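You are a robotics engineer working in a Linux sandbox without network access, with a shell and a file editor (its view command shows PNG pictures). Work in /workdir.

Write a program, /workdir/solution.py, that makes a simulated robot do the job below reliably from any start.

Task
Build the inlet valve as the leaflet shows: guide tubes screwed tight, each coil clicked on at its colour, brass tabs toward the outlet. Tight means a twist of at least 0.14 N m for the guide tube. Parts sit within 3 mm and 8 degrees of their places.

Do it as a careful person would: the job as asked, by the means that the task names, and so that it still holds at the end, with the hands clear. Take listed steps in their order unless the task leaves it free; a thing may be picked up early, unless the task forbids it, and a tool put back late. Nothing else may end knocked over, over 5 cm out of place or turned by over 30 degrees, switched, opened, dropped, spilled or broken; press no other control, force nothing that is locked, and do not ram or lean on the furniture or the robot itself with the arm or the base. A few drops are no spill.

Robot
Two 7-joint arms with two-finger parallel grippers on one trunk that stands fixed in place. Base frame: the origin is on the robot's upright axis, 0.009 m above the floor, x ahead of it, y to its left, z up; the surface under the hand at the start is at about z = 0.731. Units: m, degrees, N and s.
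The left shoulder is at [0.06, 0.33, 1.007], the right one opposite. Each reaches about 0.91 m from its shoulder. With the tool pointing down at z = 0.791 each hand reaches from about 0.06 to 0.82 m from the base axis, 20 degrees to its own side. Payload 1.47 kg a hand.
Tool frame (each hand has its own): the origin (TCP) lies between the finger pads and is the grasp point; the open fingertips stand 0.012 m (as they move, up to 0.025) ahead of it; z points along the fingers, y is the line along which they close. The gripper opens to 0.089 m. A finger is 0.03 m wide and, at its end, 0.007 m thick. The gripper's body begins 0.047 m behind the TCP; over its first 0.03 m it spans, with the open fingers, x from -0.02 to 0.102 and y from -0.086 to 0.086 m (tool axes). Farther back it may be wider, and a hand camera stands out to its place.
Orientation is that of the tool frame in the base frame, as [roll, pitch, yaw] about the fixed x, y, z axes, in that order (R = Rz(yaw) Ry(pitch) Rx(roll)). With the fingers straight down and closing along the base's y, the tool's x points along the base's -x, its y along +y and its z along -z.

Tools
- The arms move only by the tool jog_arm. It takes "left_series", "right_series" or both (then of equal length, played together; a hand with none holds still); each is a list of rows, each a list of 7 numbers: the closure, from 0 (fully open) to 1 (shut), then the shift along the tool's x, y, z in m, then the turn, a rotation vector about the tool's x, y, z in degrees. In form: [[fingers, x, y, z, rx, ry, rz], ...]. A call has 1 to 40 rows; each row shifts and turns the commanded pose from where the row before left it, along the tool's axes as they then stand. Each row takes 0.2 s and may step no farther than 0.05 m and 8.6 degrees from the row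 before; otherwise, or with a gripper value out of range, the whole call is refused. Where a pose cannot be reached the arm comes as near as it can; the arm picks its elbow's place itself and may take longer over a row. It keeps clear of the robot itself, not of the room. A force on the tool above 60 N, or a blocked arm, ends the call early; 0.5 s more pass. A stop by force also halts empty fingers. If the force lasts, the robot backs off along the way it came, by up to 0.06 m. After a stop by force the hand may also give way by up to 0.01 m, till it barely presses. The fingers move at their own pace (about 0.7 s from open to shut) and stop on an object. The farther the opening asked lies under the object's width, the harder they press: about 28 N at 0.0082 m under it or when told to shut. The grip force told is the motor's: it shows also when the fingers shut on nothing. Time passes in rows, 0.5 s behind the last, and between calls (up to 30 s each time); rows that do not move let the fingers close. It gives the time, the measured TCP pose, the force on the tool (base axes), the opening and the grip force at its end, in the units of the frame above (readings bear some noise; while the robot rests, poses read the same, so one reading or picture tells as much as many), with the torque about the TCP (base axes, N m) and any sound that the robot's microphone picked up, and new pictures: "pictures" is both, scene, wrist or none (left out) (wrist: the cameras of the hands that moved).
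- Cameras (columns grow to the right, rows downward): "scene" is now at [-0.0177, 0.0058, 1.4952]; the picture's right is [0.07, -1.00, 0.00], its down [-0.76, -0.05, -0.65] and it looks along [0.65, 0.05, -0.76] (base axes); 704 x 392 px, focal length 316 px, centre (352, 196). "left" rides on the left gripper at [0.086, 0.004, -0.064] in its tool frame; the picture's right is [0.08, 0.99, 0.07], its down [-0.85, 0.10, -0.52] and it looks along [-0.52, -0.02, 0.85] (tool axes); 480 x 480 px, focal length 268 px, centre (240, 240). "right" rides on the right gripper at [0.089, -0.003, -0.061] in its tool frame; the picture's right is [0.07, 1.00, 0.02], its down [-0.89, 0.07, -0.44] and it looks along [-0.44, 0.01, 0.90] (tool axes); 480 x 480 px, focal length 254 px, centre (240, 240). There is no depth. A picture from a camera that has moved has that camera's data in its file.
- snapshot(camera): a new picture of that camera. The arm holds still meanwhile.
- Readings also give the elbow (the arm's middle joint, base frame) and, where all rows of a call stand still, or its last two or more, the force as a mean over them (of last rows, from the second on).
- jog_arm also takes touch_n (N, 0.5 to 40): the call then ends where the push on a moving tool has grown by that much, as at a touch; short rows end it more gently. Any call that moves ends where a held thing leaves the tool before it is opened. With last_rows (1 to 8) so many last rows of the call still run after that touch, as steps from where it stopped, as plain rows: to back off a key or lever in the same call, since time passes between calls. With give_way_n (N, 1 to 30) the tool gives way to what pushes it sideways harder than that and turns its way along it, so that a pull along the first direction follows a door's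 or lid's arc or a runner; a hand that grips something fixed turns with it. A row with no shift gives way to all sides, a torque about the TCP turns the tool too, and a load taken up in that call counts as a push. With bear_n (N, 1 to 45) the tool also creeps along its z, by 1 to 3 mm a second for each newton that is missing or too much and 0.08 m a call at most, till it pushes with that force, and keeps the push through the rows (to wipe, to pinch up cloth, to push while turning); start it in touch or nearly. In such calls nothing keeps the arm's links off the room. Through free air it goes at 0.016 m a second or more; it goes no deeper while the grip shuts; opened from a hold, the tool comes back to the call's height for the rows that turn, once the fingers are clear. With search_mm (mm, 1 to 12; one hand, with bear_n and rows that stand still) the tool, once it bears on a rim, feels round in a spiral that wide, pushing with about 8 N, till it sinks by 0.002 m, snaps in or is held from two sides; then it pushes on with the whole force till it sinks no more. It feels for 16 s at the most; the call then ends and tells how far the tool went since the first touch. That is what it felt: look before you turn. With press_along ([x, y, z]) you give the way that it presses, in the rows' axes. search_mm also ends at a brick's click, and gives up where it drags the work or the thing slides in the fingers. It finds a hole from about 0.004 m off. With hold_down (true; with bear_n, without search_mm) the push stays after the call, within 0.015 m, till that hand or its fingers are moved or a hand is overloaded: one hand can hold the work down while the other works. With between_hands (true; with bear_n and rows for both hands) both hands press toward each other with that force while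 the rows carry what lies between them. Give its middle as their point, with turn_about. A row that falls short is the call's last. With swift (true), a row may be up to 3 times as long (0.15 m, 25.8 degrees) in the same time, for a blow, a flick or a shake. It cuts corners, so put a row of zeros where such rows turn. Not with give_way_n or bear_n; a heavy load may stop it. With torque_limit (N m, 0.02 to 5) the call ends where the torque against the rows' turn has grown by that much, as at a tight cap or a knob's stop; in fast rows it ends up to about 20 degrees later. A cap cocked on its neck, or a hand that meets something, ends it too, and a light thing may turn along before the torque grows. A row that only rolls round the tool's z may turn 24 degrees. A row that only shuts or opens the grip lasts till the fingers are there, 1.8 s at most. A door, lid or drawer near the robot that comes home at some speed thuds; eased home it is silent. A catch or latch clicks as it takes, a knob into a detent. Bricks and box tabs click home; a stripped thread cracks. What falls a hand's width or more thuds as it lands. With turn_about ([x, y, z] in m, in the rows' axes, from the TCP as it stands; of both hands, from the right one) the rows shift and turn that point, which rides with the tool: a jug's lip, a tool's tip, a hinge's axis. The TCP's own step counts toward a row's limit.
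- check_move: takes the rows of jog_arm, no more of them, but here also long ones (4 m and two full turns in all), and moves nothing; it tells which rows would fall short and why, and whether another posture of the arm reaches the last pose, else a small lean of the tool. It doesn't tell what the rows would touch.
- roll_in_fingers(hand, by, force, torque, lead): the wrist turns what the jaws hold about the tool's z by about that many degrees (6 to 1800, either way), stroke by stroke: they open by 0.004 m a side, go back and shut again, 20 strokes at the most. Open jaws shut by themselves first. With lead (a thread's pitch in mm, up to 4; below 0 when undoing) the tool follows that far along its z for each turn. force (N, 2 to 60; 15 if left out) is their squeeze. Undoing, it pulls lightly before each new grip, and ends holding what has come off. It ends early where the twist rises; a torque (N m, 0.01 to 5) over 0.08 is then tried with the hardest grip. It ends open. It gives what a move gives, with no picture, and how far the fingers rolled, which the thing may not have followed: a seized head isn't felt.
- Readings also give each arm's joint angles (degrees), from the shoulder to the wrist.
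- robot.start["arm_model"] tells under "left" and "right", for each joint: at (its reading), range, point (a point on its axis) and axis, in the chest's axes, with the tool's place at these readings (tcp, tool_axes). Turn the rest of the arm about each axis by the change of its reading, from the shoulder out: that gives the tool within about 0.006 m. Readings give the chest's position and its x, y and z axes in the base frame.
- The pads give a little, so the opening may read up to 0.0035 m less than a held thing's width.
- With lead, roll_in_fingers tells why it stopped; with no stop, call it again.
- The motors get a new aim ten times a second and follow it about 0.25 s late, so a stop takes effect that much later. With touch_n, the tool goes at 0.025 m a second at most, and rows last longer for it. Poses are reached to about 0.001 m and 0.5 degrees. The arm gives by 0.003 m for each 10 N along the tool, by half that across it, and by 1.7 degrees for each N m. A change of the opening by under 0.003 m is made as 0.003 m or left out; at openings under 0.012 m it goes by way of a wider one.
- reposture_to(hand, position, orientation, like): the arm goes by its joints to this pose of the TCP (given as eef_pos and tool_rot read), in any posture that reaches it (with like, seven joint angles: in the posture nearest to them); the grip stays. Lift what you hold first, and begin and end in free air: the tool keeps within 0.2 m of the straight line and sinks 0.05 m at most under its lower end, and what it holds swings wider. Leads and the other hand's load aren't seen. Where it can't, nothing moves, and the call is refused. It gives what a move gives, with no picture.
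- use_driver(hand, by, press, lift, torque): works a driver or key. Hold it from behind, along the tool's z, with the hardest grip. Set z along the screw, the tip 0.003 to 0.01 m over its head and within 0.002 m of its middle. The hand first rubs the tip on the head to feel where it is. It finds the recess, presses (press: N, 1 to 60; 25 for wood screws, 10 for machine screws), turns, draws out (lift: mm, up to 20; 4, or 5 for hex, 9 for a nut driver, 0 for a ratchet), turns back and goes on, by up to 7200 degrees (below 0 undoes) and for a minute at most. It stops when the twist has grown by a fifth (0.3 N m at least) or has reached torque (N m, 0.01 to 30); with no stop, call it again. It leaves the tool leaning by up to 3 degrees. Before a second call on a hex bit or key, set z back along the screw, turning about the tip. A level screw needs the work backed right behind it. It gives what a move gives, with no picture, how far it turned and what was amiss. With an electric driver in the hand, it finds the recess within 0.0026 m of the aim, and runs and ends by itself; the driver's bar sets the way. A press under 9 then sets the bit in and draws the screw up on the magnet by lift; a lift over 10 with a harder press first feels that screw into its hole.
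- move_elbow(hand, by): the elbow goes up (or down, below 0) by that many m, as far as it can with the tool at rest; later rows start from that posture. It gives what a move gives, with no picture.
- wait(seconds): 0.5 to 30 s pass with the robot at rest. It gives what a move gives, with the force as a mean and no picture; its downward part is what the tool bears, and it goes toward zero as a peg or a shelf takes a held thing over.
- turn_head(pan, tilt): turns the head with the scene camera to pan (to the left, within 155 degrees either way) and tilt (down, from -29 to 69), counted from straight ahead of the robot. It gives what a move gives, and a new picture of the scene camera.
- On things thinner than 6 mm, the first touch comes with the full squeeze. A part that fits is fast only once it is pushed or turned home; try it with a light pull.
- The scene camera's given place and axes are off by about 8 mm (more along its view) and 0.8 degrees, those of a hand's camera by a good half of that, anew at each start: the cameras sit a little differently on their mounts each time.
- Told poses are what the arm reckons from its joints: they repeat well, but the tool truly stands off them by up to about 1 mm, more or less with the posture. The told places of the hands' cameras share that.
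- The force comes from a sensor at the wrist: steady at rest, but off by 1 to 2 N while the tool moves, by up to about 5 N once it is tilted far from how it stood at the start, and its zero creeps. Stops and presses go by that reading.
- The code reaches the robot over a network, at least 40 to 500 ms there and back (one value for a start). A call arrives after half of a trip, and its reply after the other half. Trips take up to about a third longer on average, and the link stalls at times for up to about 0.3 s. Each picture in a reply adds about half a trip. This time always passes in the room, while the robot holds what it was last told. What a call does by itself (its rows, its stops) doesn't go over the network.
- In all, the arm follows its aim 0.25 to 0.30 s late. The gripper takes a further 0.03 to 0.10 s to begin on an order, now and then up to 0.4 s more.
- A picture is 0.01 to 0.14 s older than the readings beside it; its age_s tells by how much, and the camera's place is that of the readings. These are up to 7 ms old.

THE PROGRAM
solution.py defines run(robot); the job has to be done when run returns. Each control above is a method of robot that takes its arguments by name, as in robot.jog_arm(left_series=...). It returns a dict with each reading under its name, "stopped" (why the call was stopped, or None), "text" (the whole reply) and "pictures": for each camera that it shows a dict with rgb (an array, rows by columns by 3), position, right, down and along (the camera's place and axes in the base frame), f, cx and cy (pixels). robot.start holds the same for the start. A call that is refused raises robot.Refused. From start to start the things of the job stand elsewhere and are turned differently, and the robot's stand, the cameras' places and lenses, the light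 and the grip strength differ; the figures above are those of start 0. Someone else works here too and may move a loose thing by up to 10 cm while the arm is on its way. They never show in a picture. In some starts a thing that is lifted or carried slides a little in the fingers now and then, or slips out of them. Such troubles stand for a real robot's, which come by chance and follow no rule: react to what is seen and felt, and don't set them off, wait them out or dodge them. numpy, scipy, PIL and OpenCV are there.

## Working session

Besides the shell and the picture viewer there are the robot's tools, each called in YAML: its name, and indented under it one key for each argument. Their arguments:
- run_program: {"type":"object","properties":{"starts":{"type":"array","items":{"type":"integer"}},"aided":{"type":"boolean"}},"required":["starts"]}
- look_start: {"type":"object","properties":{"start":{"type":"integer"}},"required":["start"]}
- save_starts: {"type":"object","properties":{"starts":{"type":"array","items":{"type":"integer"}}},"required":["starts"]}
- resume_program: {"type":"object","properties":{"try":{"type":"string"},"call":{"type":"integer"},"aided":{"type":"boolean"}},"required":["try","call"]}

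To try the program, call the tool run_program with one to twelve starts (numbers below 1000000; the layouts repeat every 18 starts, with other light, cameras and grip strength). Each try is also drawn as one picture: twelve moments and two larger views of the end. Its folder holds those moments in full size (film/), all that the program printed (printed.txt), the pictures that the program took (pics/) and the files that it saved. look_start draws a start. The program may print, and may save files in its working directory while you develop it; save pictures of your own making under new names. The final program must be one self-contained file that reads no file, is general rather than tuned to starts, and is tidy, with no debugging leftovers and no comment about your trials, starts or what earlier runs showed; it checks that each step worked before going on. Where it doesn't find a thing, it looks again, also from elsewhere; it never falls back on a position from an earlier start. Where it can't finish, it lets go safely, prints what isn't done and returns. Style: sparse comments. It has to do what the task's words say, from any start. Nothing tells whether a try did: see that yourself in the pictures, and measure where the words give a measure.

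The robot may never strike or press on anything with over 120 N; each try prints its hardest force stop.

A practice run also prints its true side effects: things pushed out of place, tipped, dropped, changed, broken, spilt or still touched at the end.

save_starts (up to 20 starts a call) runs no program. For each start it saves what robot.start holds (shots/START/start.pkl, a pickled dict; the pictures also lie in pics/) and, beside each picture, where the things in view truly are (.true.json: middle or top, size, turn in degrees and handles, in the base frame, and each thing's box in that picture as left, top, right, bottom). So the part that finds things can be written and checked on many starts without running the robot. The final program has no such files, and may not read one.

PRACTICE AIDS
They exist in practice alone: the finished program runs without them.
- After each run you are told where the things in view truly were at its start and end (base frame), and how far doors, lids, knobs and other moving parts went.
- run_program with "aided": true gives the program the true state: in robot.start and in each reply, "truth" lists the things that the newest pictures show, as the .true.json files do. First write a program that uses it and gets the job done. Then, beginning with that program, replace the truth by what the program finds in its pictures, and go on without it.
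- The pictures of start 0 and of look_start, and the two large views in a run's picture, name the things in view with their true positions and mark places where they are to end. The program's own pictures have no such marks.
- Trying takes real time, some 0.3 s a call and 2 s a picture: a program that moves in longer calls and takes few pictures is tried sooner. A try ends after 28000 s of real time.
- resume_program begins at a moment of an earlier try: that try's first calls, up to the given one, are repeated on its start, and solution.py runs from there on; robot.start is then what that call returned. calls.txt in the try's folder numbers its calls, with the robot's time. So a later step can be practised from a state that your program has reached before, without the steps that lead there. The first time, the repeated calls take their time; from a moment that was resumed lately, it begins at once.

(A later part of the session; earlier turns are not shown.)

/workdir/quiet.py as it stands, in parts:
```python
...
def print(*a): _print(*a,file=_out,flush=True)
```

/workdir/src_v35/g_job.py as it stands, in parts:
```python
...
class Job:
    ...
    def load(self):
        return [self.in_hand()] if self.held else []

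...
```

```bash
cd /workdir && ls runs/035_start158 | head; ls runs/035_start158/pics | sed -n '1,400p' | grep png | tail -30; cat src/f_plan.py
```

```text
calls.txt
film
film.png
log.pkl
out.txt
pics
printed.txt
solution.py
258_right.png
259_right.png
260_right.png
261_right.png
262_right.png
264_right.png
265_right.png
266_right.png
268_right.png
269_right.png
270_right.png
272_right.png
273_right.png
274_right.png
275_right.png
276_right.png
277_right.png
280_right.png
282_right.png
285_right.png
286_right.png
287_right.png
288_right.png
289_right.png
290_right.png
293_right.png
295_right.png
298_right.png
299_right.png
300_right.png


# ---- Choosing the arm and the grip ----

JAW_ROOM = 0.011
TILTS = (0, 6, -6, 12, -12, 18, -18, 24, -24)


@dataclass(frozen=True)
class Grip:
    spin: float  # about the part's axis
    tilt: float  # about the line along which the jaws close
    hold: float  # the point on the part's axis that the fingers aim at, in mm
    bite: float  # how far the fingertips pass that point
    width: float  # of the part there, in mm
    aside: float = 0  # how far their middle lies off that point, toward the camera
    across: float = 0  # and along the line of the jaws
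    scant: float = 0  # how much less of the part it takes than the best grip
    twist: float = 0  # a further turn about the fingers
    cant: float = 0  # and a last tilt, onto their corners

    @cached_property
    def axes(self):
        wrist = Rotation.from_euler('YZY', (self.tilt, self.twist, self.cant), degrees=True).as_matrix()
        return turn(UP * self.spin) * (1, -1, -1) @ wrist

    def spanning(self, thing, corners):
        span = (corners - UP * self.hold) @ self.axes[:, 1]
        return replace(self, width=np.ptp(span), across=(span.min() + span.max()) / 2 * thing.size * MM)

    def opening(self, thing):
        return round(self.width * thing.size * MM, 4)

    def on(self, thing):
        axes = thing.axes @ self.axes
        offset = (self.aside, self.across, self.bite - fingertip(self.opening(thing)))
        return thing.world(UP * self.hold) + axes @ offset, axes


@dataclass
class Way:
    """One way for an arm to hold a part where it stands or is to stand."""
    arm: Arm
    grip: Grip
    spin: float = 0  # a turn that leaves the part looking the same
    cost: float = 0

    def pose(self, thing):
        return self.arm.pose_of(*self.grip.on(thing.spun(self.spin)))


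@dataclass
class Move:
    thing: Thing = None
    take: Way = None
    target: Thing = None
    spin: float = 0  # of the target, as in a way
    cost: float = np.inf
    side: int = 0  # of the valve, if the target is a seat

    def __bool__(self):
        return self.thing is not None

    def __lt__(self, other):
        return self.cost < other.cost


def top_grip(spin, tilt, hold, width, higher=0):
    return Grip(spin, tilt, hold + higher, -0.016 * abs(np.tan(np.radians(tilt))), width, scant=higher * MM)


def top_grips(part):
    return [top_grip(spin, tilt, part.hold, part.width, higher)
            for spin, tilt, higher in product(part.spins, TILTS, (0, 3)) if abs(tilt) + 4 * higher <= 24]


def edge_grips(part):
    return [replace(grip, aside=side * 0.011, scant=grip.scant + 0.01)
            for grip, side in product(top_grips(part), SIDES) if grip.tilt % 12 == 0]


def side_grips(thing, leans, sides=(1,)):
    """Grips across a fallen part, with the hand leaning toward its top and reaching just past its axis."""
    part, upturned = thing.shape, thing.tilt > 150
    spin, hold = (0, 0) if upturned else (heading(thing.axes[2]), part.waist)
    spin = 90 * round(spin / 90) if part is COIL else spin
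    for spin, lean, side, depth in product((90, 270) if upturned else [spin], leans, sides, (0.004, 0.006, 0.009)):
        cos, sin = turn(UP * (thing.tilt - lean))[:2, 0]
        aside = max(0.016 - depth / max(cos, 0.01), -0.013)
        bite = (depth - (0.016 - aside) * max(cos, 0)) / max(sin, 0.5)
        grip = Grip(spin + 90 * (1 - side), side * (lean - thing.tilt), hold, bite, 0, side * aside,
                    scant=0.009 - depth)
        yield grip.spanning(thing, part.corners[part.corners[:, 2] > hold])


def cramped_grips(thing):
    """Grips straight down on a fallen part from any side, for where it lies close to something."""
    part, bite = thing.shape, min(thing.resting().middle[2] - 0.0015, 0.006)
    for twist, side, (aside, cant) in product(range(0, 360, 15), SIDES, ((0, 0), (0.006, 0), (0.013, 0), (0.013, 22))):
        grip = Grip(heading(thing.axes[2]), -thing.tilt, part.height / 2, bite, 0, side * aside,
                    scant=aside / 4 + abs(wrap(twist, 90)) * MM / 5, twist=twist, cant=side * cant)
        yield grip.spanning(thing, part.corners)


NUT_GRIPS = [top_grip(0, tilt, 3, 46) for tilt in TILTS]
COIL_PUSHES = [Grip(spin, tilt, COIL.height, 0, 20.5, 0.014 * np.sign(tilt))
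               for spin, tilt in product(COIL.spins, TILTS)]


def link(thing, takes, target, gives):
    """The cheapest move that keeps one arm and grip."""
    return min((Move(thing, takes[key], target, gives[key].spin, takes[key].cost + gives[key].cost)
                for key in takes if key in gives), default=Move())


class Planner:
    def __init__(self, bench, arms):
        self.bench, self.arms = bench, arms
        self.blocked = []  # poses that the fingers could not get down to

    def room(self, pose, opening, others):
        return self.bench.clearance(pose.pos + hand_points(opening, opening + JAW_ROOM) @ pose.axes.T, others)

    def ways(self, thing, grips, swing=0):
        """The cheapest way for each arm and grip."""
        part, best = thing.shape, {}
        others = [other for other in self.bench.around(thing.pos, 0.3 if thing.fallen else 0.13)
                  if other.shape not in STEPS or apart(other.pos, thing.pos) > MM]
        for arm, grip, spin in product(self.arms, grips, range(0, 360, part.period or 15)):
            way, opening = Way(arm, grip, spin), grip.opening(thing)
            pose = way.pose(thing)
            passed = [pose.shifted(UP * 0.04), *(pose.swung(angle, thing.pos) for angle in {-swing, 0, swing})]
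            if not all(map(arm.reaches, passed)):
                continue
            way.cost = (0.4 * norm(pose.lean) + 30 * abs(pose.axes[2, 1]) + (arm.roll(pose) / 90) ** 2
                        + (2.5 if thing.fallen else 0.5) * grip.scant / MM
                        + 200 * max(max(map(arm.stretch, passed)) - 0.62, 0)
                        + 15 * sum(pose.likeness(other) for other in self.blocked))
            if (arm, grip) in best and way.cost >= best[arm, grip].cost:
                continue
            way.cost += 2 * max(6 - self.room(pose.shifted(UP * 0.004), opening, others) / MM, 0)
            if way.cost <= best.get((arm, grip), way).cost and self.room(pose, opening, others) > 0.001:
                best[arm, grip] = way
        return best

    def best_way(self, thing, grips, swing=0):
        ways = self.ways(thing, grips, swing).values()
        if not ways:
            raise Setback(f'no way to get at the {thing.name}')
        return min(ways, key=lambda way: way.cost)

    def free_swing(self, thing, way, stride):
        """How far the hand can turn round the thing in that direction."""
        others = [other for other in self.bench.around(thing.pos, 0.13) if apart(other.pos, thing.pos) > MM]
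        for angle in range(stride, 60 * stride, stride):
            pose = way.pose(thing).swung(angle, thing.pos)
            room = self.room(pose.shifted(-UP * 0.005), way.grip.opening(thing), others)
            if room < 0.002 or not way.arm.reaches(pose):
                break
        return angle - stride

    def free_spots(self):
        between = level(np.mean([arm.shoulder for arm in self.arms], 0) + (0.43, 0, 0), self.bench.table)
        spots = self.bench.on_floor(disc(between, 0.12, 0.02))
        room = np.min([thing.distance(spots + UP * 0.005) for thing in self.bench.things()], 0)
        order = np.argsort(apart(spots, between) - 3 * np.minimum(room, 0.07))
        return spots[order][room[order] > 0.04]

    def detour(self, thing, takes, gives):
        """The first leg of a move by way of a free spot, to change hands or grip."""
        best = Move()
        for spot in self.free_spots()[:12:4]:
            for yaw in range(0, thing.shape.period or 1, 30):
                stop = replace(thing, pos=spot, axes=turn(UP * yaw))
                there = self.ways(stop, dict.fromkeys(grip for _, grip in [*takes, *gives]))
                move = link(thing, takes, stop, there)
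                move.cost += thing.shape.stopover + link(stop, there, None, gives).cost
                best = min(best, move)
            if best:
                break
        return best

    def clearing(self, thing):
        """Takes a hemmed-in part to a free spot, or else one that is in its way."""
        for other in sorted(self.bench.loose, key=lambda other: other.distance(thing.middle)):
            if other.shape in STEPS and not other.fallen and other.distance(thing.middle) < 0.05:
                takes = self.ways(other, top_grips(other.shape) + edge_grips(other.shape))
                if move := self.detour(other, takes, takes):
                    return move
        raise Setback(f'no way to get at the {thing.name}')

    def righting(self, thing):
        """Puts a fallen part on its foot, or else lays it so that it can be stood up."""
        def slanted(lying):
            return self.ways(lying, side_grips(lying, [min(OUTWARD_LEAN_LIMIT, lying.tilt - LEAN_LIMIT)]))

        def moves(ways, rise):
            for way in sorted(ways.values(), key=lambda way: way.cost)[:4]:
                start, opening = way.pose(thing), way.grip.opening(thing)
                swing = turn(-start.axes[:, 1] * rise * (norm(start.lean) + LEAN_LIMIT))
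                for spot, roll in product(self.free_spots()[::5], sorted(range(-140, 141, 20), key=abs)):
                    yaw = turn(UP * (way.arm.bearing(spot) + roll - start.psi))
                    target = thing.resting(yaw @ swing).shifted(spot)
                    pose, others = way.pose(target), self.bench.around(spot, 0.3, thing)
                    pose = pose.shifted(UP * max(0.008 - self.room(pose, opening, []), 0))
                    if way.arm.reaches(pose) and self.room(pose, opening, others) > 0.007:
                        yield Move(thing, way, target, way.spin)

        for move in moves(slanted(thing), True):
            return move
        for grips in (side_grips(thing, TILTS, SIDES), cramped_grips(thing)):
            for move in moves(self.ways(thing, grips), False):
                if slanted(move.target):
                    return move
        return self.clearing(thing)

    def seating(self, part, takes, regrip=False):
        """The next move toward a seat, with an eye on the part that is left for the other seat."""
        seats = {side: self.bench.seat(part, side) for side in self.bench.open_sides(part)}
        gives = {side: self.ways(seats[side], top_grips(part)) for side in seats}
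        moves = {(thing, side): replace(link(thing, takes[thing], seats[side], gives[side]), side=side)
                 for thing, side in product(takes, seats) if thing.colour == seats[side].colour}

        def total(pair):
            rest = [move.cost for (thing, side), move in moves.items() if thing is not pair[0] and side != pair[1]]
            return 1.01 * min(moves[pair].cost, 30) + min([30, *rest])

        for thing, side in sorted(moves, key=total):
            move = Move() if regrip else moves[thing, side]
            if move.cost > part.stopover + 2:
                move = min(move, self.detour(thing, takes[thing], gives[side]))
            if move:
                return move
        for thing in takes:
            if thing in self.bench.loose:
                return self.clearing(thing)
        raise Setback(f'no {part.name} can be brought to its seat')
```

```bash
cd /workdir && cat src/g_job.py
```

```text
# ---- The job ----

BENCH_MIDDLE = np.array([0.6, 0.0, 0.735])
THREAD_PITCH, THREAD_TURN = 0.0015, 1280
SNUG, TIGHT = 0.06, 0.19
CLICK_FORCE = 52
GIVE = 0.0005  # m for each N of side force, so that a coil does not bind on its tube
PATIENCE = 45
PECKS = ((0, 0), (0, 0), (1.2, 0), (-1.2, 0), (0, 1), (0, -1))


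class Job:
    def __init__(self, robot):
        self.robot = robot
        self.arms = [Arm(robot, 'left'), Arm(robot, 'right')]
        self.arm = None  # the one at work; the other is parked
        self.held = None  # the part in its fingers, in the tool's frame
        self.grip = self.move = None
        self.ready = self.regrip = False
        self.bench = self.planner = None

    # -- Getting about --

    def park(self, arm):
        arm.travel(arm.home, arm.home.pos[2], within=0.004)
        if abs(arm.joints[0] + arm.side * arm.bearing(arm.home.pos)) > 60:
            arm.unfold(arm.home)

    def use(self, arm):
        if self.arm and (self.arm is not arm or abs(arm.joints[0]) > 120):
            self.park(self.arm)
        self.arm = arm

    def travel(self, goal, **options):
        self.arm.travel(goal, self.bench.headroom() + (0.06 if self.held else 0.05), **options)

    def load(self):
        return [self.in_hand()] if self.held else []

    def in_hand(self):
        pose = self.arm.pose
        return replace(self.held, pos=pose.pos + pose.axes @ self.held.pos, axes=pose.axes @ self.held.axes)

    def carrying_to(self, target):
        axes = target.axes @ self.held.axes.T
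        return self.arm.pose_of(target.pos - axes @ self.held.pos, axes)

    # -- Looking --

    def look(self, point, roll, height, opening=FULL_OPENING, tilt=0):
        arm, point = self.arm, level(point, self.bench.table)
        point[1] = self.bench.middle + np.clip(point[1] - self.bench.middle, 0.17 - HALF_WIDTH, HALF_WIDTH - 0.17)
        hinge = turn(UP * arm.bearing(point)) @ (0, -1, 0)
        for lean in range(tilt, 31, 3):
            pose = Pose(point, arm.bearing(point) + arm.side * roll, hinge * lean)
            pose = pose.shifted(-pose.axes @ (0.03, 0, height)).at_height(point[2] + height)
            if arm.stretch(pose) <= STRETCH_LIMIT:
                break
        pose, inward = arm.drawn_in(pose), level((0.3, self.bench.middle) - point[:2], 0)
        for _ in range(24):
            if self.bench.clearance(pose.pos + hand_points(FULL_OPENING) @ pose.axes.T, self.bench.fixed) >= 0.02:
                break
            pose = pose.shifted(inward / 40)
        arm.travel(pose, self.bench.headroom() + 0.045, opening=None if self.held else opening,
                   pictures='wrist', within=0.004)
        return arm.view()

    def nearest_arm(self, point):
        return min(self.arms, key=lambda arm: apart(arm.shoulder, point) - 0.05 * (arm is self.arm))

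    def views_of(self, point, close=False):
        height = 0.105 if close and apart(point, self.bench.valve.pos) > 0.16 else 0.16
        self.use(self.arm if self.held else self.nearest_arm(point))
        rolls = np.array([100, 0, -100]) * (1 if self.arm.joints[6] > 0 else -1)
        return [self.look(point, roll, height) for roll in rolls]

    def scan(self, point):
        self.bench.take_stock(self.views_of(point), point, 0.14, self.load())
        for hunch in self.bench.hunches:
            self.bench.take_stock(self.views_of(hunch, close=True), hunch, 0.04, self.load())

    def overview(self, stances, places):
        for pan, tilt in ((0, 48), (14, 40), (-14, 56)):
            self.robot.turn_head(pan=pan, tilt=tilt)
            view = View(self.robot.snapshot(camera='scene')['pictures']['scene'])
            thing, score = find(stances, [view], places, spread=(15, 15, 0, 0, 0, 10, 5))
            if score >= SURE:
                return thing
        return None

    def calibrate(self):
        """Fits the valve, its scale and how the hand cameras sit, from views all round it."""
        bench, shots, matches = self.bench, [], []
        for arm in self.arms:
            self.use(arm)
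            arm.camera_error, arm.offset = np.zeros(6), np.zeros(3)
            for roll, height, opening, tilt in ((60, 0.17, 0.089, 0), (130, 0.11, 0.089, 0), (0, 0.11, 0.06, 24),
                                                (-60, 0.1, 0.04, 0), (-130, 0.11, 0.089, 0)):
                view = self.look(bench.valve.pos, roll, height, opening, tilt)
                stances = [Thing(VALVE, np.zeros(3), turn(UP * yaw) @ bench.valve.axes, size)
                           for yaw in range(-6, 7, 2) for size in np.arange(0.84, 1.2, 0.025)]
                seen, score = find(stances, [view], disc(level(bench.valve.pos, bench.table), 0.055, 0.0015),
                                   spread=(5, 5, 5, 1, 1, 5, 3))
                if score < SURE:
                    raise Setback('the valve is not where it seemed to be')
                bench.valve.become(seen)
                shots.append((arm, view, replace(view.hand, shape=finger_outline(arm.width))))
                matches.append(view.match(seen, (), 2))
        start = Thing(VALVE, level(bench.valve.pos, bench.table), turn(UP * heading(bench.valve.axes[:, 0])))
        camera = {1: slice(10, 16), -1: slice(16, 22)}

        def valves(x):
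            for arm, view, _ in shots:
                view.correct(x[camera[arm.side]])
            return [(view, start.moved(x[:7] - arm.side * np.r_[x[7:10], 0, 0, 0, 0]), ()) for arm, view, _ in shots]

        def with_fingers(x):
            return valves(x) + [(view, outline, None) for _, view, outline in shots]

        spread = (20, 20, 20, 0, 0, 5, 5, 1, 1, 1, *(8, 8, 8, 1, 1, 1) * 2)
        x = np.zeros(len(spread))
        for slack in (100, 10, 2):
            x = solve(valves, x, spread, matches, slack)
        x = adjust(with_fingers, x, spread, (6, 4, 3, 2, 1.5))
        if min(support(valve, [view]) for view, valve, _ in valves(x)) < SURE:
            raise Setback('the views of the valve do not agree')
        for arm in self.arms:
            arm.camera_error, arm.offset = x[camera[arm.side]], arm.side * x[7:10] * MM
            arm.aim = arm.aim.shifted(arm.offset)
        bench.valve.become(start.moved(x[:7]))
        bench.table = bench.valve.pos[2]
        bench.read_labels([view for _, view, _ in shots])

    def prepare(self):
        self.arm = None
        for arm in self.arms:
            if abs(arm.pose.psi) > 150:
                arm.unfold(replace(arm.home, psi=np.sign(arm.pose.psi) * 90))
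            self.park(arm)
        valve = self.overview(headings(Thing(VALVE, np.zeros(3)), 6), disc(BENCH_MIDDLE, 0.35, 0.005))
        if not valve:
            raise Setback('the valve is not in sight')
        for arm in self.arms:
            arm.home = replace(arm.home, pos=np.where((1, 0, 1), arm.home.pos, arm.side * 0.36 + 0.3 * valve.pos[1]))
        self.bench = Bench(valve)
        self.planner = Planner(self.bench, self.arms)
        leaflet = self.overview([Thing(LEAFLET, np.zeros(3), turn(UP * yaw) @ turn((63, 0, 0)), size)
                                 for yaw in range(-130, -49, 4) for size in (0.94, 1, 1.06)],
                                disc(valve.pos + (0.25, 0, 0), 0.25, 0.008))
        self.bench.fixed = [leaflet] if leaflet else []
        self.calibrate()
        for arm in reversed(self.arms):
            self.use(arm)
            beside = self.bench.valve.pos + (0, arm.side * 0.27, 0)
            stances = headings(Thing(TRAY, np.zeros(3), size=self.bench.valve.size), 2)
            tray, score = find(stances, [self.look(beside, -90, 0.23)], disc(beside, 0.18, 0.003), [self.bench.valve])
            self.scan(tray.pos if score >= SURE else beside)
        self.ready = True
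        self.search(STEPS)

    def search(self, parts):
        """Looks ever farther from the hand until these parts are accounted for."""
        bench, start = self.bench, self.arm.pose.pos
        points = [bench.valve.pos + (x, y, 0) for x in (0.12, -0.03, -0.18) for y in (-0.36, -0.18, 0, 0.18, 0.36)]
        for point in sorted(points, key=lambda point: apart(point, start)):
            if any(thing.shape in parts for thing in bench.missing(self.load())):
                self.scan(point)

    # -- Handling --

    def pick(self, move):
        thing, way = move.thing, move.take
        self.use(way.arm)
        arm, bench, width = self.arm, self.bench, way.grip.opening(thing)
        pose = way.pose(thing)
        over = max(pose.pos[2] + 0.05, *(other.top + 0.036 for other in bench.loose))
        self.travel(arm.drawn_in(pose.at_height(over)), opening=width + JAW_ROOM, pictures='wrist', within=0.003)
        if not bench.confirm(thing, [arm.view()]):
            raise Setback(f'the {thing.name} is not where it was')
        pose = way.pose(thing)
        arm.go(pose.shifted(UP * 0.04))
        met = arm.feel(pose.pos[2] - 0.0005, 4, step=0.004, rest=3, pictures='wrist')
        if met and arm.pose.pos[2] > pose.pos[2] + 0.001:
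            self.planner.blocked.append(pose)
            bench.loose.remove(thing)
            raise Setback(f'the fingers met something beside the {thing.name}')
        if not bench.confirm(thing, [arm.view()], (1, 1, 0, 0, 0, 1, 0)):
            raise Setback(f'the {thing.name} is not between the fingers')
        arm.jog(opening=width - thing.shape.squeeze * MM, rest=4)
        pose = way.pose(thing)
        seen, centred = ((thing.pos - hand.pos) @ hand.axes for hand in (arm.pose, pose))
        self.held = replace(thing, pos=np.where((1, 0, 1), seen, centred), axes=pose.axes.T @ thing.spun(way.spin).axes)
        self.move, self.grip, self.regrip = move, way.grip, False
        bench.loose.remove(thing)
        if not (self.holding() and arm.jog(arm.aim.shifted(UP * 0.04), step=0.01) and self.holding()):
            raise Setback(f'the {thing.name} is not in the fingers')

    def holding(self):
        width, slack = self.grip.opening(self.held), 0.008 if self.move.thing.fallen else 0.002
        return self.arm.grip > 2 and 0.45 * width < self.arm.width < width + slack

    def check_hand(self, view):
        """Makes sure of the held part, and follows it if it has slid down the fingers."""
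        if not self.holding():
            raise Setback(f'the {self.held.name} is not in the fingers')
        part, axes = replace(self.in_hand(), colour=''), self.arm.pose.axes
        if part.shape is DIAPHRAGM:
            part.axes = axes * (1, min(self.arm.width / self.grip.opening(part), 1), 1) @ axes.T @ part.axes
        slides = np.arange(-1.5, 16, 0.5) * MM
        scores = np.array([support(part.shifted(axes[:, 2] * slide), [view]) for slide in slides])
        if scores.max() > max(LIKELY, 1.2 * scores[slides < 0.0017].max()):
            self.held = self.held.shifted((0, 0, slides[scores.argmax()]))
        if part.shape is TUBE:
            part = self.in_hand()
            seen = fit(part, [view], spread=(2, 0.3, 2, 0, 0, 0, 0), axes=axes)
            self.held = self.held.shifted((seen.pos - part.pos) @ axes * (0.6, 0, 0))

    def let_go(self, width):
        arm = self.arm
        arm.jog(opening=width + JAW_ROOM, rest=2)
        self.held = None
        arm.go(arm.drawn_in(arm.aim.shifted(UP * 0.03)), arm.drawn_in(arm.aim.shifted(UP * 0.06)),
               step=0.015, pictures='wrist', within=0.003)

    def set_down(self, target):
        arm, pose = self.arm, self.carrying_to(target)
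        self.travel(pose.shifted(UP * 0.04), pictures='wrist')
        self.check_hand(arm.view())
        if not (arm.feel(pose.pos[2] + 0.005, 4, step=0.004) or arm.feel(pose.pos[2] - 0.01, 3)):
            raise Setback('nothing under the part to put it on')
        target = replace(target, pos=level(self.in_hand().pos, target.pos[2]))
        self.let_go(self.grip.opening(target))
        if self.move.thing.fallen:
            self.scan(target.middle)
        else:
            self.bench.loose.append(target)

    def centre(self, point):
        """The arm steps by whole millimetres; a slight lean brings the part's foot the rest of the way."""
        arm = self.arm
        for _ in range(4):
            part = self.in_hand()
            off = (point - part.pos) * (1, 1, 0)
            shift, lean = np.trunc(off / MM + 0.2 * np.sign(off)) * MM, np.zeros(3)
            if not shift.any() and norm(off) > 0.00025 and part.tilt < 1.8:
                lean = np.degrees(np.cross(off, UP) / (arm.pose.pos[2] - part.pos[2]))
            if not (shift.any() or lean.any()):
                return
            arm.jog(Pose(arm.aim.pos + shift, arm.aim.psi, arm.aim.lean + lean), rest=2)

    def insert(self, side, spin, peck):
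        """Lowers the held part into its seat; True if it went all the way."""
        arm, bench, part = self.arm, self.bench, self.held.shape
        entry = part.entry * bench.valve.size * MM
        above = arm.drawn_in(self.carrying_to(bench.seat(part, side).spun(spin)).shifted(UP * (entry + 0.03)))
        self.travel(above, pictures='wrist', within=0.003)
        view = arm.view()
        self.check_hand(view)
        if not bench.track_valve([view], self.load()):
            raise Setback('the valve is not where it was')
        seat = bench.seat(part, side).spun(spin).shifted(turn(UP * above.psi) @ (*peck, 0) * MM)
        pose = self.carrying_to(seat)
        arm.go(pose.shifted(UP * (entry + 0.012)), pose.shifted(UP * (entry + 0.003)), within=0.002, step=0.01)
        self.centre(seat.pos)
        for force in (2.5, 6):
            met = arm.feel(pose.pos[2] - 0.003 - force * MM, force, step=0.0013)
            short = arm.pose.pos[2] - pose.pos[2]
            if met and short < (0.004 if part is TUBE else 0.0018):
                return True
            if not met or short > entry - 0.0025:
                break
        return arm.feel(arm.pose.pos[2] + 0.012, 3) and part.rest > 0

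    def mount(self, side, spin):
        bench, part, self.arm.heard = self.bench, self.held.shape, ''
        if not any(self.insert(side, spin, peck) for peck in PECKS):
            self.regrip = True
            raise Setback(f'the {self.held.name} does not go into its seat')
        self.let_go(self.grip.opening(self.held))
        if part is COIL and 'snap' in self.arm.heard:
            bench.mounted.append((part, side))
            bench.fastened.append((part, side))
        else:
            self.check_off(bench.mounted, part, side)

    def check_off(self, record, part, side):
        """Enters the step in that record if the picture bears it out."""
        views = [self.arm.view()]
        record.append((part, side))
        if not (self.bench.track_valve(views) and self.bench.sits(part, side, views)):
            record.pop()
            raise Setback(f'the {part.name} does not sit right')

    # -- Fastening --

    def hover(self, part, side, way):
        """Looks at a placed part from above and gives its true place."""
        bench = self.bench
        self.use(way.arm)
        seat = bench.seat(part, side)
        self.travel(self.arm.drawn_in(way.pose(seat).at_height(bench.headroom() + 0.05)), pictures='wrist',
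                    opening=way.grip.opening(seat) + JAW_ROOM, within=0.003)
        if not bench.track_valve([self.arm.view()]):
            raise Setback('the valve is not where it was')
        return bench.seat(part, side)

    def tighten(self, pivot):
        arm, at_stop = self.arm, False
        for _ in range(14):
            if arm.force[2] < 4:
                arm.jog(arm.aim.shifted(-UP * 0.002), rest=2)
            if arm.twist(pivot) >= TIGHT:
                return True
            if at_stop:
                arm.jog(arm.aim.swung(-0.5, pivot), rest=2)
            else:
                limit = TIGHT + 0.05 - max(arm.twist(pivot), 0)
                at_stop = not arm.jog(arm.aim.swung(-8, pivot), swing=0.7, torque_limit=limit)
            if arm.twist(pivot) >= TIGHT:
                return True
        return False

    def screw(self, side):
        bench = self.bench
        way = self.planner.best_way(bench.seat(TUBE, side), NUT_GRIPS, swing=40)
        tube = self.hover(TUBE, side, way)
        arm, base, width = self.arm, way.pose(tube), way.grip.opening(tube)
        ends = [self.planner.free_swing(tube, way, stride) for stride in (-6, 6)]
        arm.go(base.shifted(UP * 0.06))
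        if arm.feel(base.pos[2], 4, step=0.004):
            raise Setback('the fingers met something beside the guide tube')
        turned, snug = 0, False
        for _ in range(2 * THREAD_TURN // max(ends[1] - ends[0], 50) + 3):
            sunk = base.shifted(-UP * THREAD_PITCH * min(turned, THREAD_TURN) / 360)
            back = [*np.arange(arm.pose.psi - base.psi, ends[1], 16), ends[1]]
            arm.go(*(sunk.swung(a, tube.pos) for a in back), within=0.0013, swing=24, swift=True)
            arm.tare()
            arm.jog(opening=width - (0.01 if snug else 0.005), rest=2)
            if snug and self.tighten(tube.pos):
                self.let_go(width)
                self.check_off(bench.fastened, TUBE, side)
                return
            start = arm.aim.shifted(-UP * 0.001)
            arc = [start.swung(-a, tube.pos).shifted(-UP * THREAD_PITCH * a / 360)
                   for a in np.arange(0, ends[1] - ends[0] + 1, 7.8)]
            snug = arm.twist(tube.pos) > SNUG or not arm.jog(*arc, torque_limit=SNUG) or arm.twist(tube.pos) > SNUG
            turned += start.psi - arm.pose.psi
            arm.jog(opening=width + JAW_ROOM, rest=1)
        raise Setback('the guide tube does not get tight')

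    def click(self, side):
        way = self.planner.best_way(self.bench.seat(COIL, side), COIL_PUSHES)
        coil = self.hover(COIL, side, way)
        arm, pose = self.arm, way.pose(coil)
        arm.heard = ''
        arm.go(pose.shifted(UP * 0.012), opening=way.grip.opening(coil), within=0.001)
        arm.tare()
        arm.jog(arm.aim.shifted(-UP * 0.009), step=0.003)
        for _ in range(11):
            push = level(arm.force * GIVE, -0.003)
            if ('snap' in arm.heard or arm.force[2] > 35 or arm.pose.pos[2] < pose.pos[2] - 0.006
                    or not arm.jog(arm.aim.shifted(push), step=0.0015, rest=2)):
                break
        if 'snap' not in arm.heard and arm.force[2] > 12:
            arm.jog(arm.aim.shifted(-UP * 0.035), step=0.007, touch_n=max(CLICK_FORCE - arm.force[2], 1))
        if 'snap' in arm.heard:
            self.bench.fastened.append((COIL, side))
        arm.jog(pose, pose.shifted(UP * 0.01), step=0.005)
        self.let_go(way.grip.opening(coil))
        if (COIL, side) in self.bench.to_do():
            raise Setback('the coil does not click on')

    # -- The course of the work --

    def fetch(self, part):
        bench, planner = self.bench, self.planner
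        self.search([part])
        fallen = [thing for thing in bench.loose if thing.fallen]
        if fallen and (thing := bench.refind_part(fallen[0], self.views_of(fallen[0].middle, close=True))).fallen:
            self.pick(planner.righting(thing))
        else:
            takes = {thing: planner.ways(thing, top_grips(part)) for thing in bench.loose if thing.shape is part}
            self.pick(planner.seating(part, takes))

    def deliver(self):
        if self.move.side:
            takes = {self.in_hand(): {(self.arm, self.grip): Way(self.arm, self.grip)}}
            self.move = self.planner.seating(self.held.shape, takes, self.regrip)
        if self.move.side:
            self.mount(self.move.side, self.move.spin)
        else:
            self.set_down(self.move.target.spun(self.move.spin))

    def advance(self):
        to_do = self.bench.to_do()
        placed = [step for step in to_do if step in self.bench.mounted]
        part, side = (placed or to_do)[0]
        if self.held:
            self.deliver()
        elif placed:
            (self.screw if part is TUBE else self.click)(side)
        else:
            self.fetch(part)

    def back_off(self):
        """Rises clear of the work, with the part if it is safely held and free."""
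        arm = self.arm
        arm.aim = arm.pose
        if self.held and (not self.holding() or arm.feel(arm.pose.pos[2] + 0.01, 4)):
            self.held = None
        if not self.held and arm.grip > 2:
            arm.jog(opening=arm.width + 0.006, rest=2)
        arm.jog(arm.drawn_in(arm.pose.at_height(max(arm.pose.pos[2], self.bench.headroom() + 0.06))), step=0.015)

    def recover(self):
        if self.arm:
            self.back_off()
        if self.ready:
            self.bench.spilt = True
            self.scan(self.arm.pose.pos)
        else:
            self.prepare()

    def work(self):
        """Goes on until the job is done or one step keeps failing."""
        effort, trouble = Counter(), None
        while not self.ready or self.bench.to_do():
            step = self.ready and len(self.bench.to_do())
            effort[step] += 3 if trouble else 1
            if effort[step] > PATIENCE:
                print(f"Giving up: {trouble or 'the work does not get on'}.")
                return
            try:
                (self.advance if self.ready and not trouble else self.recover)()
                trouble = None
            except (Setback, self.robot.Refused) as error:
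                trouble = error

    def finish(self):
        with suppress(Setback, self.robot.Refused):
            if self.arm:
                self.back_off()
            if self.held:
                self.set_down(replace(self.in_hand(), pos=self.planner.free_spots()[0]))
        with suppress(Setback, self.robot.Refused):
            self.use(None)
        if not self.ready:
            print('Not done: the whole valve.')
            return
        for part, side in self.bench.to_do():
            print(f"Not done: the {part.name} on the {'HOT' if side == self.bench.hot_side else 'COLD'} side.")


def run(robot):
    job = Job(robot)
    try:
        job.work()
    finally:
        job.finish()
```

```bash
cd /workdir && cat v8.py | head -60; grep -n "" runs/035_start158/calls.txt | sed -n '195,215p' | cut -c1-200; ls runs/035_start158/pics | grep png | awk -F_ '$1>195 && $1<225' | tr '\n' ' '
```

```text
from v4 import *
class RR: pass
def setup(run,st,call,sh):
    r,b,T,vs,c=case(run,st,call)
    t,q=b.find_part(model(sh,b),vs,c,0.14); b.loose.append(t)
    x=min([x for x in T if sh.name in x['name']],key=lambda x:norm(t.middle-x['centre']))
    print(st,call,round(q,2),(t.middle-x['centre'])*1000,round(t.tilt),x['tilt'],[o.name for o in b.loose])
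    rr=RR(); rr.start=r.calls[0][2]; return r,b,vs,t,Planner(b,[Arm(rr,'left'),Arm(rr,'right')])
if __name__=='__main__':
  r,b,vs,t,p=setup(29,126,129,PLUNGER)
  tray=min([o for o in b.loose if o.shape is TRAY],key=lambda o:apart(o.pos,t.pos)); print(tray.local(t.pos),tray.local(t.world(UP*28)))
  for g in cramped_grips(t):
    if abs(g.aside)>0.01 and g.twist<180:
        pose=Way(p.arms[1],g).pose(t); print(g.twist,g.aside,round(g.width,1),round(p.room(pose,g.opening(t),b.around(t.pos,.3,t))*1000,1),end=' | ')
  r,b,T,vs,c=case(29,132,221)
  ims=[overlay(v,[replace(b.valve,shape=Shape('x',[cage(s*56,s*69,16,28,PLATE,PLATE+3) for s in SIDES]))],zoom=4,centre=b.valve.world((s*62,22,12)),r=40) for s in SIDES for v in vs]; montage(ims,3,'pics/a.png')
195:195 835.2 s jog_arm
196:196 837.3 s jog_arm
197:197 842.0 s jog_arm
198:198 846.6 s jog_arm
199:199 849.4 s jog_arm
200:200 854.0 s jog_arm
201:201 858.7 s jog_arm
202:202 873.9 s jog_arm
203:203 875.8 s jog_arm
204:204 879.3 s jog_arm
205:205 881.2 s jog_arm
206:206 883.4 s jog_arm
207:207 888.7 s jog_arm
208:208 893.4 s jog_arm
209:209 898.0 s jog_arm
210:210 908.3 s jog_arm
211:211 913.0 s jog_arm
212:212 917.7 s jog_arm
213:213 927.4 s jog_arm
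214:214 929.6 s jog_arm
215:215 934.2 s jog_arm
200_right.png 201_right.png 202_right.png 204_right.png 205_right.png 206_right.png 207_right.png 210_right.png 213_right.png 214_right.png 215_right.png 216_right.png 218_right.png 219_right.png 221_right.png 222_right.png 223_right.png 224_right.png 
```

```bash
cd /workdir && rm -f pics/a.png; ls runs/035_start158/pics | grep png | awk -F_ '$1>160 && $1<195' | tr '\n' ' '; python3 -c "
from PIL import Image
import glob
fs=sorted(glob.glob('runs/035_start158/pics/*right.png'))
fs=[f for f in fs if 200<=int(f.split('/')[-1][:3])<=210]
W=Image.new('RGB',(480*4,480*2))
for i,f in enumerate(fs[:8]): W.paste(Image.open(f),(480*(i%4),480*(i//4)))
W.save('pics/a.png')
"; cat runs/035_start158/printed.txt | cut -c1-200 | tail -30
```

```text
161_left.png 163_right.png 166_right.png 169_right.png 175_right.png 178_left.png 180_left.png 183_left.png 189_left.png 192_right.png Giving up: the work does not get on.
Not done: the plunger on the COLD side.
Not done: the guide tube on the HOT side.
Not done: the guide tube on the COLD side.
Not done: the coil on the HOT side.
Not done: the coil on the COLD side.
```

View /workdir/pics/a.png

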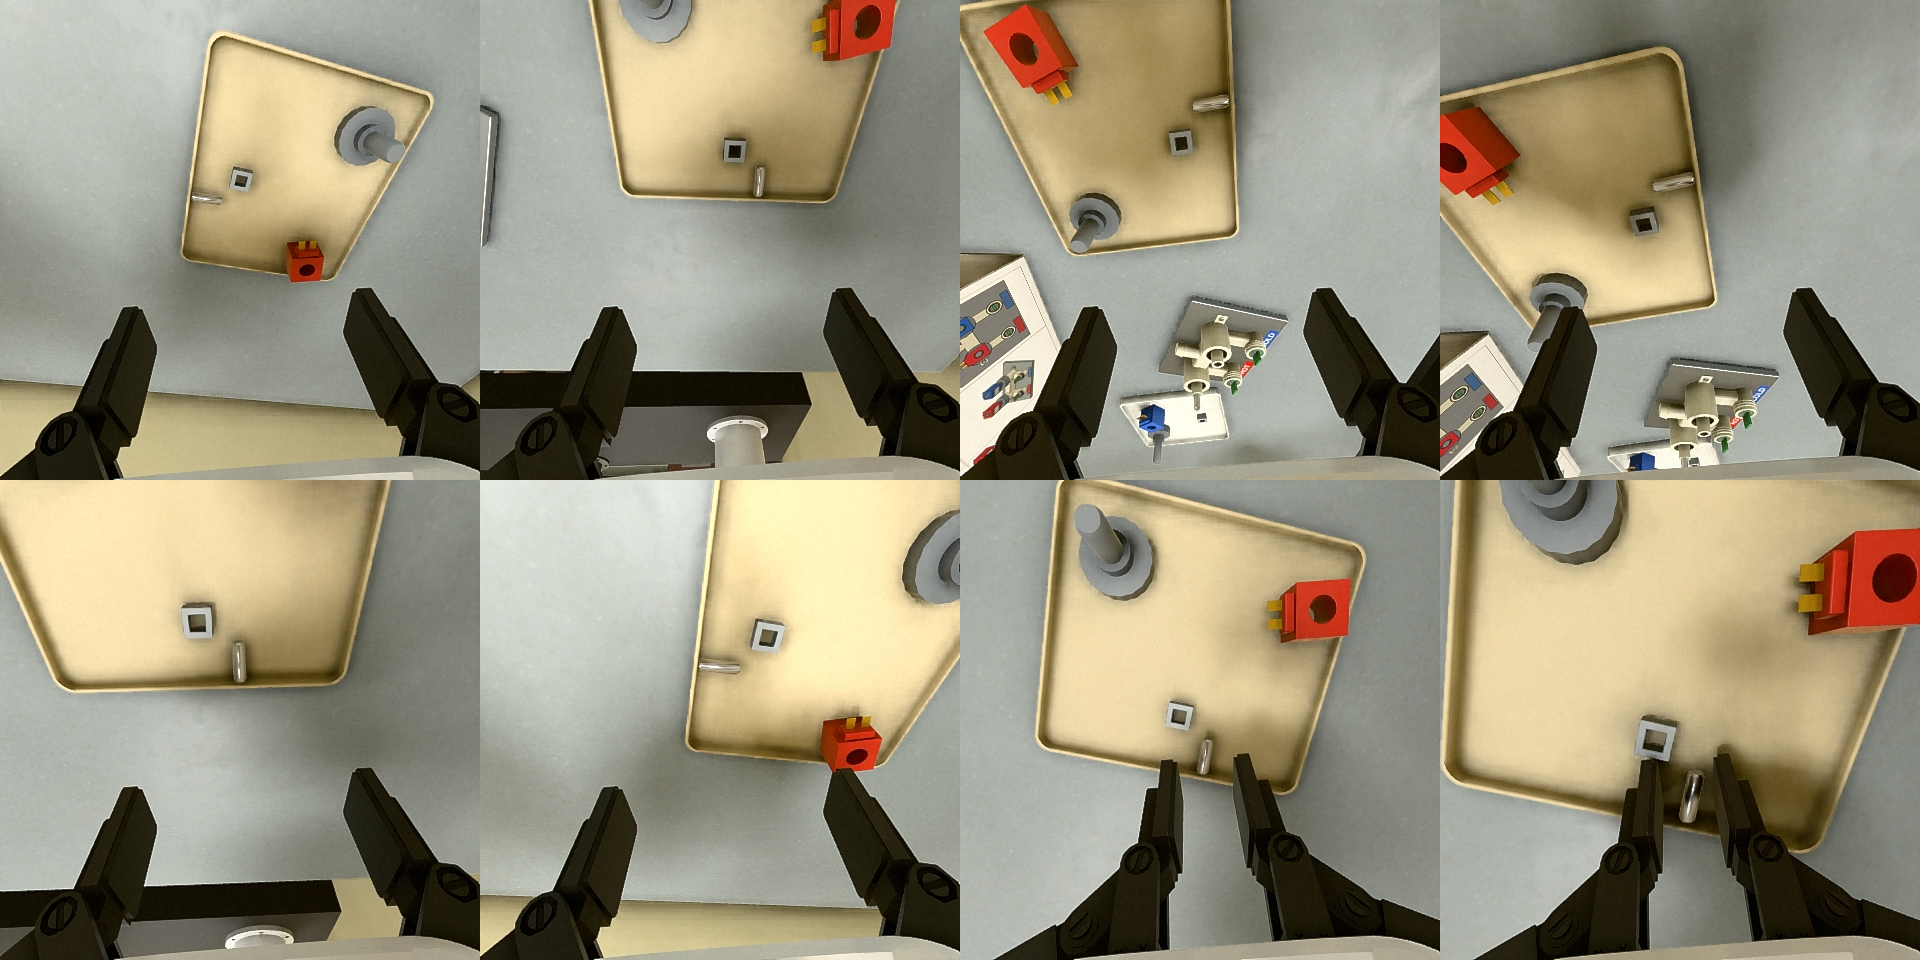

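```bash
cd /workdir && python3 - <<'E' 2>&1 | cut -c1-230
import pickle,numpy as np
L=pickle.load(open('runs/035_start158/log.pkl','rb'))
print(type(L),len(L))
for i in list(range(168,176))+list(range(200,207))+list(range(233,240))+list(range(245,252)):
    c=L[i]; r=c[2]
    if 'right_eef_pos' in r:
        print(i,c[0],len(c[1].get('right_series',[])),np.round(r['right_eef_pos'],4),np.round(r['right_tool_rot'],0),r['right_contact_force'],r['right_grip_width'],r['right_grasp_force'],r['stopped'])
E
grep -n "def hand_points" -A22 src/*.py | cut -c1-170; grep -n "def fingertip" -A6 src/*.py | cut -c1-170
```

```text
<class 'dict'> 3
Traceback (most recent call last):
  File "<stdin>", line 5, in <module>
KeyError: 168
src/b_parts.py:112:def hand_points(*openings):
src/b_parts.py-113-    """Points on the hand at these openings, in m in the tool's frame."""
src/b_parts.py-114-    points = []
src/b_parts.py-115-    for block in np.vstack([HAND_BODY, *(fingers(opening).blocks for opening in openings)]):
src/b_parts.py-116-        gap = 3.5 if block[4] > -5 else 9 if block[5] > -60 else 30
src/b_parts.py-117-        ticks = [np.linspace(low, high, int((high - low) / gap) + 2) for low, high in block.reshape(3, 2)]
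src/b_parts.py-118-        grid = np.array(list(product(*ticks)))
src/b_parts.py-119-        points.append(grid[(grid[:, 2] == block[5]) | np.isin(grid[:, 0], block[:2])])
src/b_parts.py-120-    return np.vstack(points) * MM
src/b_parts.py:91:def fingertip(opening):
src/b_parts.py-92-    """How far the fingertips stand ahead of the TCP."""
src/b_parts.py-93-    return np.sqrt(0.055 ** 2 - (opening / 2 - 0.009) ** 2) - 0.030
src/b_parts.py-94-
src/b_parts.py-95-
src/b_parts.py-96-def fingers(opening):
src/b_parts.py-97-    gap, tip = opening / 2 / MM, fingertip(opening) / MM
```

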